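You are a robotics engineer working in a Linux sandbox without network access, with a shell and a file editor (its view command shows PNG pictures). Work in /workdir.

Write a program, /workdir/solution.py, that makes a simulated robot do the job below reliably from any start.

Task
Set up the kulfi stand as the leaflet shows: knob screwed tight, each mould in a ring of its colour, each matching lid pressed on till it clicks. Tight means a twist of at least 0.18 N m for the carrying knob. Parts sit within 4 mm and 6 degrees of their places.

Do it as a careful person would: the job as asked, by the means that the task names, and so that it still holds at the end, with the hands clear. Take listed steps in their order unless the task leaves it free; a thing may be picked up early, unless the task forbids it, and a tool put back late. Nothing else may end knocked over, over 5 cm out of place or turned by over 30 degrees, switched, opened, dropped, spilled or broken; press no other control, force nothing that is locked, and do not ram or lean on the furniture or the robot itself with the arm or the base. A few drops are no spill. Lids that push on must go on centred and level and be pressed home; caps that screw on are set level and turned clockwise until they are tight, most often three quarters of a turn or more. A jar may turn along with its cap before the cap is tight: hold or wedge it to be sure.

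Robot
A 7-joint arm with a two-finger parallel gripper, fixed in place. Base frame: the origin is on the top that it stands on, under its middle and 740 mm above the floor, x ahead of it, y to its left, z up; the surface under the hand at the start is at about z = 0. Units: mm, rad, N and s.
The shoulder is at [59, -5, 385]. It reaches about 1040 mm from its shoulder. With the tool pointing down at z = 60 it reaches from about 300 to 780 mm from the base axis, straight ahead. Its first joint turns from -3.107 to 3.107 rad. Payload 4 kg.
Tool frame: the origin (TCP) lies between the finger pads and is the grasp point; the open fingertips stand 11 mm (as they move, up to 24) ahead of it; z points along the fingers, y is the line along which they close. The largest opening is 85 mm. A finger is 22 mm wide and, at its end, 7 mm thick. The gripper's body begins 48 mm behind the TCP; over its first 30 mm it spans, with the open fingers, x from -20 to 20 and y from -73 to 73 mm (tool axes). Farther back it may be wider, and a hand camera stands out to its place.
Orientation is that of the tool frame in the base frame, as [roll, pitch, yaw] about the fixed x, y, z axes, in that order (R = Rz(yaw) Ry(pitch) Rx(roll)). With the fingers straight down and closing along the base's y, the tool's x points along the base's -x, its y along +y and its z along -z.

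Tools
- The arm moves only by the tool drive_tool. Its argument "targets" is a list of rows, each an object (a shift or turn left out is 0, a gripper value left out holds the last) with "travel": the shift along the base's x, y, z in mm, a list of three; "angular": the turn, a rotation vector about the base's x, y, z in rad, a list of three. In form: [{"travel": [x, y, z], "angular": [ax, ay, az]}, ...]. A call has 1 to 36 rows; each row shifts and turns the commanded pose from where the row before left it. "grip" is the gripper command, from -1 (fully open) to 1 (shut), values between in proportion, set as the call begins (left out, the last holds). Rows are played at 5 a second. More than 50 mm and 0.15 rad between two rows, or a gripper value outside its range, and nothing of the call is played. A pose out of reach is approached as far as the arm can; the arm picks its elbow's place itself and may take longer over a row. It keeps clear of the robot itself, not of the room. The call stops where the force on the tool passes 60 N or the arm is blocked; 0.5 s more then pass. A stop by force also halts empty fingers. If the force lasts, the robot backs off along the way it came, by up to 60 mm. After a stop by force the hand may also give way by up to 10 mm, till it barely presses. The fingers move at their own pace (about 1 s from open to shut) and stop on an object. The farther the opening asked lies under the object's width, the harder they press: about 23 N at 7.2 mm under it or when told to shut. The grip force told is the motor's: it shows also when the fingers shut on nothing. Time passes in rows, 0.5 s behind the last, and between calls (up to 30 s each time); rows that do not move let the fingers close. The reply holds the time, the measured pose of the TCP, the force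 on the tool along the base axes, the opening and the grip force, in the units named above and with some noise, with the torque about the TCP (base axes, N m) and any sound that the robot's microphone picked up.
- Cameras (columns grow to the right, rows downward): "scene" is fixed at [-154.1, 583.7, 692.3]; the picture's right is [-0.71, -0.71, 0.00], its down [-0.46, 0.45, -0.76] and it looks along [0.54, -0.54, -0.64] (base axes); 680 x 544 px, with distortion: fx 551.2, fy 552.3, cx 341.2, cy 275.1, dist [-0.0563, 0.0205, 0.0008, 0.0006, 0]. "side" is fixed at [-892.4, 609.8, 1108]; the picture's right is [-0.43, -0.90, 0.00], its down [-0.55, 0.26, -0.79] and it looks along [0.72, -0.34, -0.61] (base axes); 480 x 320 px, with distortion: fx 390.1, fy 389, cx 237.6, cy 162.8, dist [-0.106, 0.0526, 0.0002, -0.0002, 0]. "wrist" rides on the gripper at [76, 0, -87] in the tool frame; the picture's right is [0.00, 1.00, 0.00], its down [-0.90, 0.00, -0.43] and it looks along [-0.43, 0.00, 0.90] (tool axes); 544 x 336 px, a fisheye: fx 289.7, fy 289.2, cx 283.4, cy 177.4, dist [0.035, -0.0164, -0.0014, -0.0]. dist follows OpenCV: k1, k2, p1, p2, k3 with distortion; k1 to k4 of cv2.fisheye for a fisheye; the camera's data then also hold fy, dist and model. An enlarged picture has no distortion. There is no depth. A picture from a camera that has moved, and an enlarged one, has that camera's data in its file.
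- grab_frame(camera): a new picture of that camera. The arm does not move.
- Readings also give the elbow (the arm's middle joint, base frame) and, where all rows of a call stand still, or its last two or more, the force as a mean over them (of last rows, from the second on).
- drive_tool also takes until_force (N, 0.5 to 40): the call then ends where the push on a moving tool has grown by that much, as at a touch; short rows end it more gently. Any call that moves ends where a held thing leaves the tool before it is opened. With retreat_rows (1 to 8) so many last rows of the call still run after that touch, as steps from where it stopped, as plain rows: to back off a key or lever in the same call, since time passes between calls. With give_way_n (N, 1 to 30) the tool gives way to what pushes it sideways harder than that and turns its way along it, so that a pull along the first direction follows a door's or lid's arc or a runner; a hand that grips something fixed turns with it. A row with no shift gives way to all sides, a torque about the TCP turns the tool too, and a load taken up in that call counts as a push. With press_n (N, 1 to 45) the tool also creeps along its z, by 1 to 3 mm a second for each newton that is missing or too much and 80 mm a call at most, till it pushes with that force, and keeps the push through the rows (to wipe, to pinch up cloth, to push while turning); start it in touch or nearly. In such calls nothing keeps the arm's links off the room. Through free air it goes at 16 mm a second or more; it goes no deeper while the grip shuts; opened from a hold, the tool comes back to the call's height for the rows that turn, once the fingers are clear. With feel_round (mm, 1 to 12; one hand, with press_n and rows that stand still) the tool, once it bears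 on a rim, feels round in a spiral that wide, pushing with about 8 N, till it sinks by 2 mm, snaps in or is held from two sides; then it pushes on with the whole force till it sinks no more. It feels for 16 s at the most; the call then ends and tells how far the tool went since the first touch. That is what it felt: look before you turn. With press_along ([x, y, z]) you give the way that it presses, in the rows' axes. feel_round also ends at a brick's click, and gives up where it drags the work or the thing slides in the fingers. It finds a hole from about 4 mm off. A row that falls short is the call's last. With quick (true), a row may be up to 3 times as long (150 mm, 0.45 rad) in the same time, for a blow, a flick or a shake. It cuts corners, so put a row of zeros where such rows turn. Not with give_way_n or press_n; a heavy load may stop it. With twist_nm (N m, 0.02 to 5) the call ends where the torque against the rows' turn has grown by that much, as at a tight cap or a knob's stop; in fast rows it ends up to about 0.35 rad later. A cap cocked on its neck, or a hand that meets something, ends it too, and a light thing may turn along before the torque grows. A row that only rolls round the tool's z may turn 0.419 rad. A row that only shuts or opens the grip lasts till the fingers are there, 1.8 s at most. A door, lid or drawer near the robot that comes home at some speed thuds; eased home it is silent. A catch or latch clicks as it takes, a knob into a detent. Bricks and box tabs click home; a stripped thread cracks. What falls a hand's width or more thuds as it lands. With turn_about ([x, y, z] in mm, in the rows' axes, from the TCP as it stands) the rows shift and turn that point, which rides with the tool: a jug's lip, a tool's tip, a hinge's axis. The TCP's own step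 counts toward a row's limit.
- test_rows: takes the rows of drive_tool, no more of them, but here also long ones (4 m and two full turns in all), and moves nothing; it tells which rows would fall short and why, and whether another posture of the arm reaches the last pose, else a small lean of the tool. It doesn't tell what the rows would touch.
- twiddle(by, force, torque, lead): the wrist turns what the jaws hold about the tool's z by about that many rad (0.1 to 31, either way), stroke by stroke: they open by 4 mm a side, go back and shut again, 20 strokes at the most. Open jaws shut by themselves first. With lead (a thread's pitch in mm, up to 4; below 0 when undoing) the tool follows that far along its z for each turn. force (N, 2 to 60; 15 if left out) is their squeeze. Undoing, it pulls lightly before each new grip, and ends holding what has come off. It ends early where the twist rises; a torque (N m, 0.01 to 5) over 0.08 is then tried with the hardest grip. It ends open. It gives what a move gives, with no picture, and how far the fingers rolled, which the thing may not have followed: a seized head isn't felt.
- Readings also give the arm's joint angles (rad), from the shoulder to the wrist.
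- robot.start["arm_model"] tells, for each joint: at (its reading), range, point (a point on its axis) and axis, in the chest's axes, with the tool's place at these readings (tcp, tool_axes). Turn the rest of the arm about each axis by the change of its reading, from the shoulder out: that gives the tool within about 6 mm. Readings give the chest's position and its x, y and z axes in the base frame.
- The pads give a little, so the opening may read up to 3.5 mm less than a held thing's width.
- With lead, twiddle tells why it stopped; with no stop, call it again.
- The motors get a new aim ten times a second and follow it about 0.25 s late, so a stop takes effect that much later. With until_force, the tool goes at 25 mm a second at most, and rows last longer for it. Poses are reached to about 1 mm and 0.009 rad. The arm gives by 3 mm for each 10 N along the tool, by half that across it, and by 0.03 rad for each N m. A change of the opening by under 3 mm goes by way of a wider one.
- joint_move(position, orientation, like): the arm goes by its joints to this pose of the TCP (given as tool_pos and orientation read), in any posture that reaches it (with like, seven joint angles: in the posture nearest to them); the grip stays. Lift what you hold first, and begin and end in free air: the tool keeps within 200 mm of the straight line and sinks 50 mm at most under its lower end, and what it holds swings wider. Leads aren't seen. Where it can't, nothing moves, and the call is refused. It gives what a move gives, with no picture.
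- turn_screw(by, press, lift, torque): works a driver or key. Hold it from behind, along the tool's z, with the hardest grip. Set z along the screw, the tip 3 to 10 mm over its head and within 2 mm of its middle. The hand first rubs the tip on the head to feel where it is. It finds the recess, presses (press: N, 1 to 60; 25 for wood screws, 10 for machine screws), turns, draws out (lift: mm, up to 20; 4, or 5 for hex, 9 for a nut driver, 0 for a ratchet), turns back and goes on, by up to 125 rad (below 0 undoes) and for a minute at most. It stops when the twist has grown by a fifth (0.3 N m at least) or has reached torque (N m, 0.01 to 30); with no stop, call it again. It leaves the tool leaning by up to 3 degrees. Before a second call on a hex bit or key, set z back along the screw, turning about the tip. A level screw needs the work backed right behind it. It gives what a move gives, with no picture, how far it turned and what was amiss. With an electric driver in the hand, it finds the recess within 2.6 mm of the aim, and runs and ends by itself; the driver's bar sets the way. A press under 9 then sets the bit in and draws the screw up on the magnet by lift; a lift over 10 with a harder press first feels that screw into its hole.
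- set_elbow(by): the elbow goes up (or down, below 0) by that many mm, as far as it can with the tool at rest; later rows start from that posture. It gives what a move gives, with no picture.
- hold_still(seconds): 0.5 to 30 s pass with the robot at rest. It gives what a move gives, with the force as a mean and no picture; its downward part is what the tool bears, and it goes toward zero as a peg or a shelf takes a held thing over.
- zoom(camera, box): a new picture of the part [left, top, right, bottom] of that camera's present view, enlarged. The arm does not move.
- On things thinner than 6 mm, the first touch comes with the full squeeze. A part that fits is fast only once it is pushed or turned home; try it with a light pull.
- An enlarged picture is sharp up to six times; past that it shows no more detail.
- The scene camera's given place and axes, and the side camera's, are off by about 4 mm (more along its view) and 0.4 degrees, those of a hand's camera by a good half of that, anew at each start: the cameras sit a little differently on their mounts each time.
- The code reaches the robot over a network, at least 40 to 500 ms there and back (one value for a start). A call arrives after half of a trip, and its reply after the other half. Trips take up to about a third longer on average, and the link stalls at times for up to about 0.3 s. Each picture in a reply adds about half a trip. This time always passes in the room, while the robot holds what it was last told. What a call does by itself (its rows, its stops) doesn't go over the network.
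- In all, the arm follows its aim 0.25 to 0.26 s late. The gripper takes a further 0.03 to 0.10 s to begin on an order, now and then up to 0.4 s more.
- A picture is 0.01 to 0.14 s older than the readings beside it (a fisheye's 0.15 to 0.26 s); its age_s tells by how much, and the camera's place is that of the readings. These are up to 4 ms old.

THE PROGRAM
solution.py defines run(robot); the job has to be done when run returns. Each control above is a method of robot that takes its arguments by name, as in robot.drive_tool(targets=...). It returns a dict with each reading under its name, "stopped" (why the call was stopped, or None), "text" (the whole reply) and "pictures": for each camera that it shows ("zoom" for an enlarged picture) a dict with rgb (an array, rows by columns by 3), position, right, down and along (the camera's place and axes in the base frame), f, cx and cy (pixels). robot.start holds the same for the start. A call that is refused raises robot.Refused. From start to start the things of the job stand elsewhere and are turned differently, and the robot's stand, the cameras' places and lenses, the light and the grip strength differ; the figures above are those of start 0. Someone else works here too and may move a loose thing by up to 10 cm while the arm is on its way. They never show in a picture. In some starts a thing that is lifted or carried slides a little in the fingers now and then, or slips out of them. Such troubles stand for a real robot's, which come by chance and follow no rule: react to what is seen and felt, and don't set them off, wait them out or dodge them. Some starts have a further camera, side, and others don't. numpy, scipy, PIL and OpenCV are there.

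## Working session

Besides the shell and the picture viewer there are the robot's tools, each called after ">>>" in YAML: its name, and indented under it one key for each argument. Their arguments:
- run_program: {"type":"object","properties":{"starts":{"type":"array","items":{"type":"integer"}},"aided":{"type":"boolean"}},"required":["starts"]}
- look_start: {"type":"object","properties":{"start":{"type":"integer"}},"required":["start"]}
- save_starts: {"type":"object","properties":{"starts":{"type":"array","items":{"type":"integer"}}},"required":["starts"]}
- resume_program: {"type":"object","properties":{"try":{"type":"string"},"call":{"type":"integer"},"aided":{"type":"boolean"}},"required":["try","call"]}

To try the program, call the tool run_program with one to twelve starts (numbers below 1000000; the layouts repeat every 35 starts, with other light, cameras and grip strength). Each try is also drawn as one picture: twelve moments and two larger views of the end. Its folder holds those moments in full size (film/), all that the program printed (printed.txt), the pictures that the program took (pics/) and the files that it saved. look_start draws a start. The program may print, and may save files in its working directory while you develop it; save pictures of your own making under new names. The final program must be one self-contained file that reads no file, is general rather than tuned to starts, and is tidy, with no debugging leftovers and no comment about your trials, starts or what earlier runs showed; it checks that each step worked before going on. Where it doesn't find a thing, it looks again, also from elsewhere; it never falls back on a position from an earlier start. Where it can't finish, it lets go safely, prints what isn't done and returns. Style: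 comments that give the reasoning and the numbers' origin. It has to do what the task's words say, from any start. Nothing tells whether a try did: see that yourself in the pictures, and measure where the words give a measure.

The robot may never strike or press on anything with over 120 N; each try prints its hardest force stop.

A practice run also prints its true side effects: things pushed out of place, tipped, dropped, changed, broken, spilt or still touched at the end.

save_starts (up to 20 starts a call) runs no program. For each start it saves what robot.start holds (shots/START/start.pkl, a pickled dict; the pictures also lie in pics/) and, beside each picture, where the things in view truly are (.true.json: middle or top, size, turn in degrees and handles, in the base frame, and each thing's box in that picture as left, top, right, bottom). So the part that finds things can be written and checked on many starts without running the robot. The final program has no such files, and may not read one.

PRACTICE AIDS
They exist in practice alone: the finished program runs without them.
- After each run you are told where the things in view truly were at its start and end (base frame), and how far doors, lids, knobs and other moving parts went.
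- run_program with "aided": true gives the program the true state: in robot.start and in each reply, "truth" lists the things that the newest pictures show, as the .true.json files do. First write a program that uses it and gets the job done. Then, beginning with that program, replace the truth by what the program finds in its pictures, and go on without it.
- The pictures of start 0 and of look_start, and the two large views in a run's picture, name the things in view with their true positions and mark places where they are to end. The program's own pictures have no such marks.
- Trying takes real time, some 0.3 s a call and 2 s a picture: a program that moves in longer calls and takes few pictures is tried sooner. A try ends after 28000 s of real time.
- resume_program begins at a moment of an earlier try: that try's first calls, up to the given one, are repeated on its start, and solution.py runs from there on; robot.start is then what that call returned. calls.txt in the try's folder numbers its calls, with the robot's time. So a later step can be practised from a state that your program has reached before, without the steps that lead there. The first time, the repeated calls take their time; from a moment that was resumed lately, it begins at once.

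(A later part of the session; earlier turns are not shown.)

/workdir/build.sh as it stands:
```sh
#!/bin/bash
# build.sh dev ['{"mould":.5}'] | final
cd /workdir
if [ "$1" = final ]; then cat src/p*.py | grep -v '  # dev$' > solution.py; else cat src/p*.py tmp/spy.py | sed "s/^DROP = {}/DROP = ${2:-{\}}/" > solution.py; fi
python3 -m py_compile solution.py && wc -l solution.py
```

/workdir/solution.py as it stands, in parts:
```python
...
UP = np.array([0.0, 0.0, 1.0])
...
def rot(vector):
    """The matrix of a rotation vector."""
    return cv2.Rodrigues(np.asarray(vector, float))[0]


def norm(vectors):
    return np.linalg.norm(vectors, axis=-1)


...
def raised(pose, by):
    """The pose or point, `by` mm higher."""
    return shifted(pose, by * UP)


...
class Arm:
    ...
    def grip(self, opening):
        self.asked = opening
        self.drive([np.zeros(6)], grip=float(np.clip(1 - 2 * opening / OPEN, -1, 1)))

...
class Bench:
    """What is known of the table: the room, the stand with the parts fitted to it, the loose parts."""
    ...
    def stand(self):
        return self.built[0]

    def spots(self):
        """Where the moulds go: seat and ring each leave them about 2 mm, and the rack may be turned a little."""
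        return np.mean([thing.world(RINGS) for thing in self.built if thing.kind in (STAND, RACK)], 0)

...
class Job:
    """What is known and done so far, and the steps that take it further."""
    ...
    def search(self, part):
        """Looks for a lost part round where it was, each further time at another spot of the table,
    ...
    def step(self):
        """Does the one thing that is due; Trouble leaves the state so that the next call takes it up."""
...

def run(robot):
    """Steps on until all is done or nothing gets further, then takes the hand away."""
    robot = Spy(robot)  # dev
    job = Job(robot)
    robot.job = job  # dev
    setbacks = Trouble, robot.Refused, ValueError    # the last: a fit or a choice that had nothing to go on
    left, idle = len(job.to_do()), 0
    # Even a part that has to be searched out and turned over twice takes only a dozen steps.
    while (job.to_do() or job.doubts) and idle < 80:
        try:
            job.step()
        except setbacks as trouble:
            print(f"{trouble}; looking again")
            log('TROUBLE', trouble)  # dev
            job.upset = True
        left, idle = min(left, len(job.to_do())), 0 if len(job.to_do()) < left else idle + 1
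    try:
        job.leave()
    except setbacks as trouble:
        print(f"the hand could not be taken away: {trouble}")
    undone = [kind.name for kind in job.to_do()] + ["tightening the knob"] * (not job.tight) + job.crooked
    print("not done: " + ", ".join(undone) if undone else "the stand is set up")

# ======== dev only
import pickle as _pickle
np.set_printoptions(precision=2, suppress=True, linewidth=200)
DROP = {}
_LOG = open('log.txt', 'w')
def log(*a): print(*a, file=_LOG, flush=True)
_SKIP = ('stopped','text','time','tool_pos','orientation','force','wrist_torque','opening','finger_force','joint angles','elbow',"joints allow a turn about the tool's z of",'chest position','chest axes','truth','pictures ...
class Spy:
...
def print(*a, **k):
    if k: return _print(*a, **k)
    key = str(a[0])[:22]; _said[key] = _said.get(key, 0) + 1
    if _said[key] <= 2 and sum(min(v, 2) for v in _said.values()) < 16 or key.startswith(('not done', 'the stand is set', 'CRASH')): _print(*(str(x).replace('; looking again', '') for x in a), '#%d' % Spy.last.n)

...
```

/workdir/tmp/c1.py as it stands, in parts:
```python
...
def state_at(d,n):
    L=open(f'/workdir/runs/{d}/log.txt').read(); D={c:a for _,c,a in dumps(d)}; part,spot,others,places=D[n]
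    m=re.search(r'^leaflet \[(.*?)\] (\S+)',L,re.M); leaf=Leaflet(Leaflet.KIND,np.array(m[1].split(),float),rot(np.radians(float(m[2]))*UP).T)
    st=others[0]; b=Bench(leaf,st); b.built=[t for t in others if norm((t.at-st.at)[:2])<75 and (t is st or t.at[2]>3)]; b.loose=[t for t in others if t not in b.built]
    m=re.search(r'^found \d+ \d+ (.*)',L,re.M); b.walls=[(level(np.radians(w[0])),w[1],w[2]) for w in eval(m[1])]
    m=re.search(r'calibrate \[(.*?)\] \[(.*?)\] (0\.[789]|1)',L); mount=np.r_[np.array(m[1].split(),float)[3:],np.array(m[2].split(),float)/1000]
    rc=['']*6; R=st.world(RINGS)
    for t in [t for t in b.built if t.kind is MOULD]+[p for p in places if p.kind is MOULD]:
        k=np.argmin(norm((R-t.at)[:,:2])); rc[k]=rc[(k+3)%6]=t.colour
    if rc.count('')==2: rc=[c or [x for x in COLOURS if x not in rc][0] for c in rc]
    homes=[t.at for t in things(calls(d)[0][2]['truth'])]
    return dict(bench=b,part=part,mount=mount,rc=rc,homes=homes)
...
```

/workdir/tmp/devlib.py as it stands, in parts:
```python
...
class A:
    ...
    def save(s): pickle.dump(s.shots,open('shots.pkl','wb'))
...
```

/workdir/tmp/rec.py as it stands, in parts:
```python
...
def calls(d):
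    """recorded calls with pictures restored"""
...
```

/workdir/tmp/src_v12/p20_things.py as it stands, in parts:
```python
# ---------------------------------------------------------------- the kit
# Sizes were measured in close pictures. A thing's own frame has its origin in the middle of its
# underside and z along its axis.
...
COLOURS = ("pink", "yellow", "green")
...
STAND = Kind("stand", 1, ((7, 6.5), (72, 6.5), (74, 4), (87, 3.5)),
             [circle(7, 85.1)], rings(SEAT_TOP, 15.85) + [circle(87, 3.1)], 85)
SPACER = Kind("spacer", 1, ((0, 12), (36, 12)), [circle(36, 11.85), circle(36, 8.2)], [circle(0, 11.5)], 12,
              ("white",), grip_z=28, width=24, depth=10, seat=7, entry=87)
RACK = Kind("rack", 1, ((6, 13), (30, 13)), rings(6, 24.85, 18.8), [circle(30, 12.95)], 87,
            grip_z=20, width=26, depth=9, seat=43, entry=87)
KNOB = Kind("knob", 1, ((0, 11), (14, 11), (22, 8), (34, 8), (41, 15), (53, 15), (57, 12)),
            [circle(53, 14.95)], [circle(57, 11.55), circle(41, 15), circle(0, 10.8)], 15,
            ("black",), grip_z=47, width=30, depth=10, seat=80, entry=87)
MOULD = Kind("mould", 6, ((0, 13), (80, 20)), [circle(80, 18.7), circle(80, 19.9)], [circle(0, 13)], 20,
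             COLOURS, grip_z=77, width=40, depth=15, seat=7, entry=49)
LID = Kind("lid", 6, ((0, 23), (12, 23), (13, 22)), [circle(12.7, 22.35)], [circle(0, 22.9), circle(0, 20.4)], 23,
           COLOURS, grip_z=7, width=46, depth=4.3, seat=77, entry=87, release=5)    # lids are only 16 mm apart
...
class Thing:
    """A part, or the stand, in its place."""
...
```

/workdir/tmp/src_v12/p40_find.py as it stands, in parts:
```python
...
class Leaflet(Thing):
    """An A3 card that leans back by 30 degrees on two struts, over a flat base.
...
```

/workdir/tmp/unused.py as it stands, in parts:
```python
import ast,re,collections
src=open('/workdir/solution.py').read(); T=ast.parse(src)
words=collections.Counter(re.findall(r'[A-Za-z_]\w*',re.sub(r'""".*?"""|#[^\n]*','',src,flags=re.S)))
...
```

```bash
cd /workdir; grep -i -m3 "mount" runs/055_start154/log.txt | cut -c1-200; sed -n 5,16p tmp/c1.py | cut -c1-220; ./build.sh dev; cd tmp; python3 - <<'E'
import re
from c1 import *
d='055_start154'; C=calls(d); L=open(f'/workdir/runs/{d}/log.txt').read()
m=re.findall(r'mount \[([^]]*)\]',L); mount=[float(x) for x in m[-1].replace(',',' ').split()] if m else [0]*6
print(mount)
pics={c:{k:(v.tolist() if isinstance(v,np.ndarray) else v) for k,v in p.items() if k!='rgb'} for c,p in C[0][2]['pictures'].items()}
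open('/workdir/solution.py','a').write(f'''
def run(robot):
    P={pics!r}
    for p in P.values():
        for k in ('position','right','down','along'): p[k]=np.array(p[k])
    P['wrist']['rgb']=np.zeros((336,544,3),np.uint8)
    robot.start=dict(robot.hold_still(seconds=0.5),pictures=P)
    robot = Spy(robot); job = Job(robot); robot.job = job; job.note = lambda *a: None
    b = job.bench = Bench(Leaflet(Leaflet.KIND, np.array([900., 600, 0]), np.eye(3)), None); b.walls = []
    job.mount = np.array({mount}); job.seen = [1]; job.tight = True; job.ring_colours = list(COLOURS); job.inspections = 0
    tr = lambda: robot.grab_frame(camera='scene')['truth']
    Z = lambda d: rot(np.radians(d) * UP).T
    at = np.array([466., -24, 0]); b.loose = []
    b.built = [Thing(STAND, at, Z(-40), 'white')] + [Thing(k, raised(at, k.seat), Z(80), 'white') for k in (SPACER, RACK, KNOB)]
    b.built[-1] = replace(b.built[-1], at=raised(at, RACK.seat + RACK.height))
    T = tr(); print([t for t in T if 'lid' in t['name']][0]); job.arm.grip(51)
    cols = []
    for s in b.spots():
        t = min((t for t in T if 'lid' in t['name']), key=lambda t: norm(np.array(t['centre'][:2]) - s[:2]))
        cols.append(next((c for c in COLOURS if c in str(t)), list(COLOURS)[0]))
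    for k in (MOULD, LID):
        for s, c in zip(b.spots(), cols): b.built.append(Thing(k, raised(s, k.seat - s[2]), b.stand.axes, c))
    for k in range(6):
        b.built.append(b.built.pop(-6)); job.doubts = 4; job.crooked.append(k)
        while job.doubts:
            try: job.step()
            except Trouble as t: print('trouble', t); job.upset = True
        print(k, job.crooked, [(t['centre'][2], t.get('tilt')) for t in tr() if 'lid' in t['name']])
''')
E
cd ..; python3 -m py_compile solution.py; grep -n "^COLOURS\|^STAND\|^KNOB\|^RACK\|^SPACER" -A1 src/p20_things.py | cut -c1-160; grep -n "^class Thing" -A10 src/p20_things.py; sed -n '/^def fit(/,/^$/p' src/p30_view.py src/p40_find.py | grep -n colour; grep -h "done .*lid" runs/055_start154/log.txt | cut -c1-130
```

```text
#134 drive_tool {'twist_nm': 0.12, 'turn_about': [-0.08632362981887809, 0.6010703973805249, -13.559402089019287], 'n': 36, 'd': [0.0, 0.0, -0.7]} t 250.7 [466.0, -24.5, 133.5] F [1.1, -0.9, 0.2] Mz -0
def state_at(d,n):
    L=open(f'/workdir/runs/{d}/log.txt').read(); D={c:a for _,c,a in dumps(d)}; part,spot,others,places=D[n]
    m=re.search(r'^leaflet \[(.*?)\] (\S+)',L,re.M); leaf=Leaflet(Leaflet.KIND,np.array(m[1].split(),float),rot(np.radians(float(m[2]))*UP).T)
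    st=others[0]; b=Bench(leaf,st); b.built=[t for t in others if norm((t.at-st.at)[:2])<75 and (t is st or t.at[2]>3)]; b.loose=[t for t in others if t not in b.built]
    m=re.search(r'^found \d+ \d+ (.*)',L,re.M); b.walls=[(level(np.radians(w[0])),w[1],w[2]) for w in eval(m[1])]
    m=re.search(r'calibrate \[(.*?)\] \[(.*?)\] (0\.[789]|1)',L); mount=np.r_[np.array(m[1].split(),float)[3:],np.array(m[2].split(),float)/1000]
    rc=['']*6; R=st.world(RINGS)
    for t in [t for t in b.built if t.kind is MOULD]+[p for p in places if p.kind is MOULD]:
        k=np.argmin(norm((R-t.at)[:,:2])); rc[k]=rc[(k+3)%6]=t.colour
    if rc.count('')==2: rc=[c or [x for x in COLOURS if x not in rc][0] for c in rc]
    homes=[t.at for t in things(calls(d)[0][2]['truth'])]
    return dict(bench=b,part=part,mount=mount,rc=rc,homes=homes)
2176 solution.py
[0, 0, 0, 0, 0, 0]
26:COLOURS = ("pink", "yellow", "green")
27-
--
57:STAND = Kind("stand", 1, ((7, 6.5), (72, 6.5), (74, 4), (87, 3.5)),
58-             [circle(7, 85.1)], rings(SEAT_TOP, 15.85) + [circle(87, 3.1)], 85)
59:SPACER = Kind("spacer", 1, ((0, 12), (36, 12)), [circle(36, 11.85), circle(36, 8.2)], [circle(0, 11.5)], 12,
60-              ("white",), grip_z=28, width=24, depth=10, seat=7, entry=87)
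61:RACK = Kind("rack", 1, ((6, 13), (30, 13)), rings(6, 24.85, 18.8), [circle(30, 12.95)], 87,
62-            grip_z=20, width=26, depth=9, seat=43, entry=87)
63:KNOB = Kind("knob", 1, ((0, 11), (14, 11), (22, 8), (34, 8), (41, 15), (53, 15), (57, 12)),
64-            [circle(53, 14.95)], [circle(57, 11.55), circle(41, 15), circle(0, 10.8)], 15,
95:class Thing:
96-    """A part, or the stand, in its place."""
97-    kind: Kind
98-    at: np.ndarray
99-    axes: np.ndarray = field(default_factory=lambda: np.eye(3))    # its x, y and z, as rows
100-    colour: str = ""
101-
102-    def __str__(self):
103-        return f"{self.colour} {self.kind.name}".strip()
104-
105-    def world(self, points):
   done pink lid clicked True truth ([-5.3, -4.4, -1.5], {'centre': [413.0, -41.0, 85.0], 'yaw': -26.0, 'tilt': 10, 'foot_top_z': 
   done yellow lid clicked True truth ([-0.0, -1.6, -0.1], {'centre': [418.0, 16.0, 84.0], 'yaw': 40.0, 'tilt': 0, 'foot_top_z': [
   done yellow lid clicked True truth ([-1.1, 0.5, -1.8], {'centre': [514.0, -66.0, 84.0], 'yaw': 152.0, 'tilt': 0, 'foot_top_z': 
   done pink lid clicked True truth ([-1.2, 0.1, -0.3], {'centre': [525.0, -4.0, 84.0], 'yaw': -120.0, 'tilt': 0, 'foot_top_z': [7
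   done green lid clicked True truth ([1.4, -6.8, -1.5], {'centre': [452.0, -78.0, 85.0], 'yaw': -27.0, 'tilt': 11, 'foot_top_z': 
   done green lid clicked True truth ([-0.9, -6.0, -2.5], {'centre': [477.0, 43.0, 86.0], 'yaw': -142.0, 'tilt': 9, 'foot_top_z': 
```

```bash
cd /workdir; python3 - <<'E'
import re,numpy as np
L=open('runs/055_start154/log.txt').read()
m=re.search(r'calibrate \[(.*?)\] \[(.*?)\] (0\.[789]|1)',L); mount=np.r_[np.array(m[1].split(),float)[3:],np.array(m[2].split(),float)/1000]
s=open('solution.py').read()
s=s.replace("np.array([0, 0, 0, 0, 0, 0]); job.seen",f"np.array({mount.tolist()}); job.seen")
s=s.replace("cols.append(next((c for c in COLOURS if c in str(t)), list(COLOURS)[0]))","cols.append('green' if abs(s[0]-466)<20 else 'pink' if (s[0]-466)*(s[1]+24)>0 else 'yellow')")
s=s.replace("Thing(STAND, at, Z(-40), 'white')] + [Thing(k, raised(at, k.seat), Z(80), 'white')","Thing(STAND, at, Z(-40))] + [Thing(k, raised(at, k.seat), Z(-40), 'white' if k is SPACER else '')")
open('solution.py','w').write(s); print(mount)
E
python3 -m py_compile solution.py
```

```text
[-6.60e-01 -1.83e+00 -5.55e+00 -1.91e-03 -3.00e-05  4.90e-04]
```

>>> resume_program:
  try: "055_start154"
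  call: 468
  aided: true

```text
start 154: the program ran to its end; ended at 1036 s after 103 calls; force stops 0; side effects: none; picture: runs/058_start154/film.png
truly, at the start (base frame, mm): kulfi stand middle [465.0, -23.0, 44.0], turned -39.0 degrees; spacer tube middle [356.0, -197.0, 18.0], turned 68.0 degrees; ring rack middle [335.0, 177.0, 15.0], turned 75.0 degrees; kulfi mould middle [733.0, -112.0, 40.0], turned 50.0 degrees; kulfi mould middle [813.0, -137.0, 40.0], turned -178.0 degrees; kulfi mould middle [796.0, -34.0, 40.0], turned 173.0 degrees; kulfi mould middle [407.0, -330.0, 40.0], turned 79.0 degrees; kulfi mould middle [554.0, 91.0, 40.0], turned 47.0 degrees; kulfi mould middle [645.0, 31.0, 40.0], turned -32.0 degrees; carrying knob middle [378.0, -127.0, 29.0], turned 62.0 degrees; mould lid middle [646.0, -304.0, 7.0], turned -42.0 degrees; mould lid middle [692.0, -53.0, 7.0], turned 147.0 degrees; mould lid middle [585.0, -140.0, 7.0], turned 0.0 degrees; mould lid middle [556.0, -404.0, 7.0], turned -119.0 degrees; mould lid middle [453.0, -211.0, 7.0], turned -7.0 degrees; mould lid middle [672.0, -207.0, 7.0], turned -70.0 degrees
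truly, at the end (base frame, mm): kulfi stand middle [466.0, -24.0, 44.0], turned -40.0 degrees; spacer tube middle [466.0, -24.0, 25.0], turned 67.0 degrees; ring rack middle [465.0, -25.0, 58.0], turned 80.0 degrees; kulfi mould middle [454.0, -84.0, 49.0], turned 108.0 degrees; kulfi mould middle [513.0, -64.0, 47.0], turned 147.0 degrees; kulfi mould middle [408.0, -45.0, 49.0], turned 163.0 degrees; kulfi mould middle [477.0, 36.0, 47.0], turned 90.0 degrees; kulfi mould middle [417.0, 16.0, 47.0], turned 48.0 degrees; kulfi mould middle [525.0, -4.0, 47.0], turned -54.0 degrees; carrying knob middle [465.0, -24.0, 101.0], turned 49.0 degrees; mould lid middle [452.0, -78.0, 85.0], turned -27.0 degrees; mould lid middle [513.0, -64.0, 84.0], turned 153.0 degrees; mould lid middle [413.0, -42.0, 85.0], turned -24.0 degrees; mould lid middle [477.0, 36.0, 84.0], turned -143.0 degrees; mould lid middle [417.0, 16.0, 84.0], turned 40.0 degrees; mould lid middle [525.0, -4.0, 84.0], turned -120.0 degrees
{'name': 'mould lid', 'centre': [452.0, -78.0, 85.0], 'size': [46.0, 46.0, 13.0], 'yaw': -27.0, 'tilt': 11, 'foot_top_z': [73.0, 98.0]} #1
0 [] [(85.0, 11), (84.0, 0), (85.0, 9), (86.0, 9), (84.0, 0), (84.0, 0)] #9
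1 [] [(85.0, 11), (84.0, 0), (85.0, 9), (86.0, 9), (84.0, 0), (84.0, 0)] #16
the green lid's mould stands askew; straightening it #22
2 [] [(85.0, 11), (84.0, 0), (85.0, 9), (84.0, 0), (84.0, 0), (84.0, 0)] #39
3 [] [(85.0, 11), (84.0, 0), (85.0, 9), (84.0, 0), (84.0, 0), (84.0, 0)] #46
the pink lid's mould stands askew; straightening it #52
trouble there is no room to grip the pink lid #52
the pink lid's mould stands askew; straightening it #59
trouble there is no room to grip the pink lid #59
4 [4] [(85.0, 11), (84.0, 0), (85.0, 9), (84.0, 0), (84.0, 0), (84.0, 0)] #74
the green lid's mould stands askew; straightening it #80
5 [4, 5] [(85.0, 11), (84.0, 0), (85.0, 9), (84.0, 0), (84.0, 0), (84.0, 0)] #102
```

```bash
cd /workdir; grep -h "fitted\|  lid\|straighten\|stopped" runs/058*/log.txt | cut -c1-170 | head -40; cp solution.py tmp/harness_lid.py; ./build.sh final; python3 tmp/unused.py; awk 'length>120' solution.py
```

```text
   fitted yellow lid [ 0.53 -0.19 -0.33] [ 0.   -0.01  1.  ] 0.81 err [-0.3, -0.8, -0.8]
   lid [ 0.54 -0.23 -0.33]
   fitted pink lid [ 1.01 -0.44  0.26] [0. 0. 1.] 0.88 err [-1.1, -0.0, -0.2]
   lid [ 1.04 -0.41  0.26]
   fitted green lid [0.47 0.01 0.33] [0.01 0.16 0.99] 0.84 err [-1.1, 0.4, -0.7]
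   lid [0.51 7.07 1.82]
   straighten 19.001610377828293 [475.89  43.53 103.29  -1.73   0.     0.  ]
#30 drive_tool {'until_force': 4, 'n': 1, 'd': [0.0, 0.0, -11.0]} t 897.3 [474.6, 34.2, 100.8] F [-1.1, -0.5, 1.0] Mz 0.0 w 45.8 q [ 0.1  0.7  0.2  2.  -0.6  0.5 -1.1] st
   fitted green lid [ 1.04 -0.55  0.53] [-0.    0.01  1.  ] 0.90 err [-0.6, -0.2, 0.0]
   lid [ 1.02 -0.51  0.53]
   fitted yellow lid [-0.92 -0.06  0.06] [-0.01  0.01  1.  ] 0.87 err [-0.8, -0.8, -0.4]
   lid [-1.   -0.01  0.06]
   fitted pink lid [-0.1   0.33  0.75] [0.13 0.08 0.99] 0.91 err [-0.8, 0.1, 0.7]
   lid [5.96 3.86 2.25]
   straighten -inf [412.24 -41.89 103.71  -2.74   0.     0.  ]
   fitted pink lid [-0.08  0.4   0.92] [0.13 0.08 0.99] 0.90 err [-0.6, 0.1, 0.9]
   lid [5.99 3.92 2.42]
   straighten -inf [412.5  -41.89 103.89  -2.74   0.     0.  ]
   fitted pink lid [-0.29  0.47  0.24] [0.13 0.08 0.99] 0.89 err [-0.8, 0.2, 0.2]
   lid [5.79 4.   1.74]
   straighten -inf [412.25 -41.72 103.21  -2.74   0.     0.  ]
   fitted pink lid [-0.1   0.44  0.66] [0.13 0.08 0.99] 0.90 err [-0.7, 0.1, 0.7]
   lid [5.97 3.97 2.15]
   fitted green lid [0.7  1.36 0.2 ] [-0.07  0.15  0.99] 0.81 err [-1.1, -0.3, 0.2]
   lid [-2.76  7.53  1.68]
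   straighten -inf [450.85 -78.22 103.15  -1.77   0.     0.  ]
   fitted green lid [0.61 1.34 0.16] [-0.07  0.15  0.99] 0.85 err [-1.2, -0.2, 0.1]
   lid [-2.83  7.54  1.64]
   straighten -inf [450.78 -78.15 103.11  -1.77   0.     0.  ]
   fitted green lid [0.81 1.26 0.15] [-0.07  0.14  0.99] 0.85 err [-0.9, -0.4, 0.1]
   lid [-2.63  7.41  1.64]
   straighten -inf [451.04 -78.36 103.11  -1.77   0.     0.  ]
   fitted green lid [0.69 1.41 0.49] [-0.07  0.15  0.99] 0.86 err [-1.0, -0.1, 0.5]
   lid [-2.76  7.6   1.97]
2057 solution.py
unused def run
no doc: ['__init__', 'misfits', 'attempt', '__init__', 'attempt']
```

```bash
cd /workdir; cp solution.py tmp/final_v13a.py; cp tmp/final_v12.py solution.py
```

```text
(no output)
```

```bash
cd /workdir; md5sum solution.py tmp/final_v12.py runs/056_start164/solution.py; python3 - <<'E'
import glob
from PIL import Image
fs=[sorted(glob.glob(f'runs/*_start{n}/film.png'))[-1] for n in (163,164)]; print(fs)
ims=[]
for f in fs:
    d=f[:-8]; p=sorted(glob.glob(d+'pics/*zoom*.png')+glob.glob(d+'pics/*wrist*.png'))[-1]
    im=Image.open(p).convert('RGB'); ims.append(im.resize((700,int(700*im.height/im.width))))
o=Image.new('RGB',(1400,max(i.height for i in ims)))
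for k,i in enumerate(ims): o.paste(i,(700*k,0))
o.save('tmp/last_two.png')
E
```

```text
fea3f7aac2a20363b96e8618c80cd95b  solution.py
fea3f7aac2a20363b96e8618c80cd95b  tmp/final_v12.py
fea3f7aac2a20363b96e8618c80cd95b  runs/056_start164/solution.py
['runs/053_start163/film.png', 'runs/056_start164/film.png']
```

View /workdir/tmp/last_two.png

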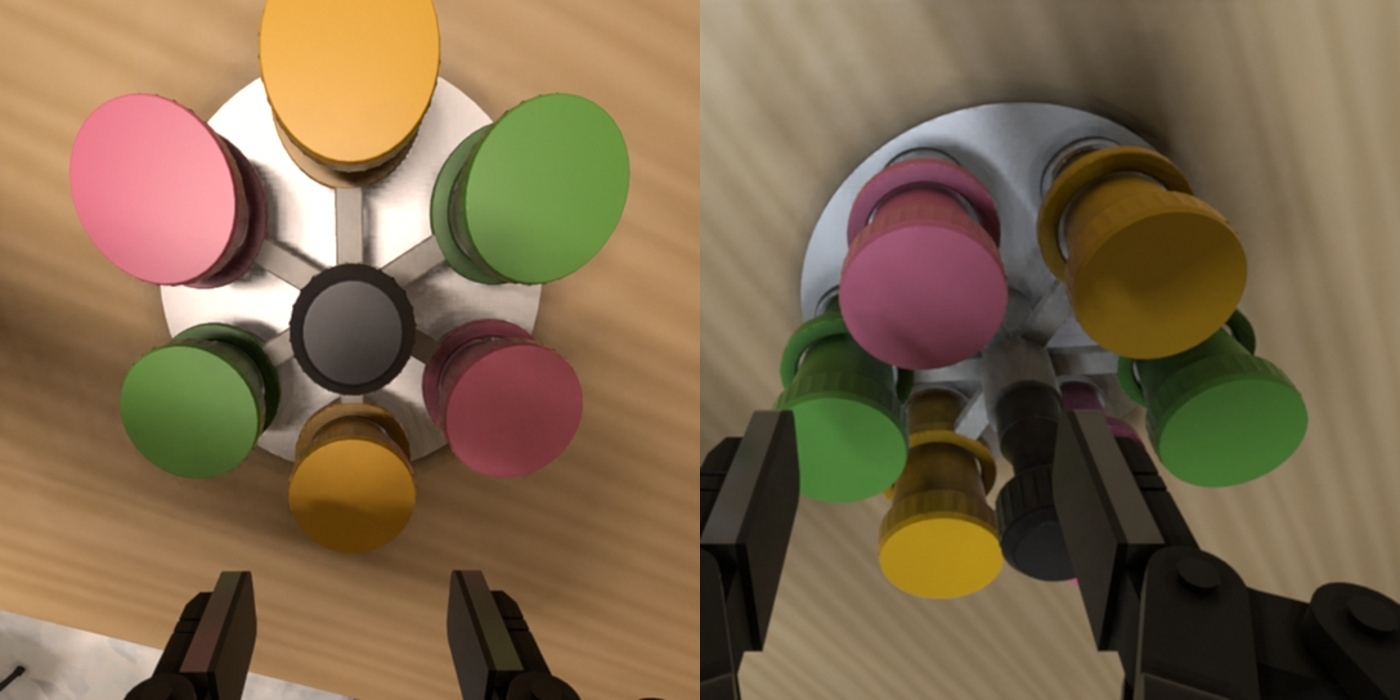

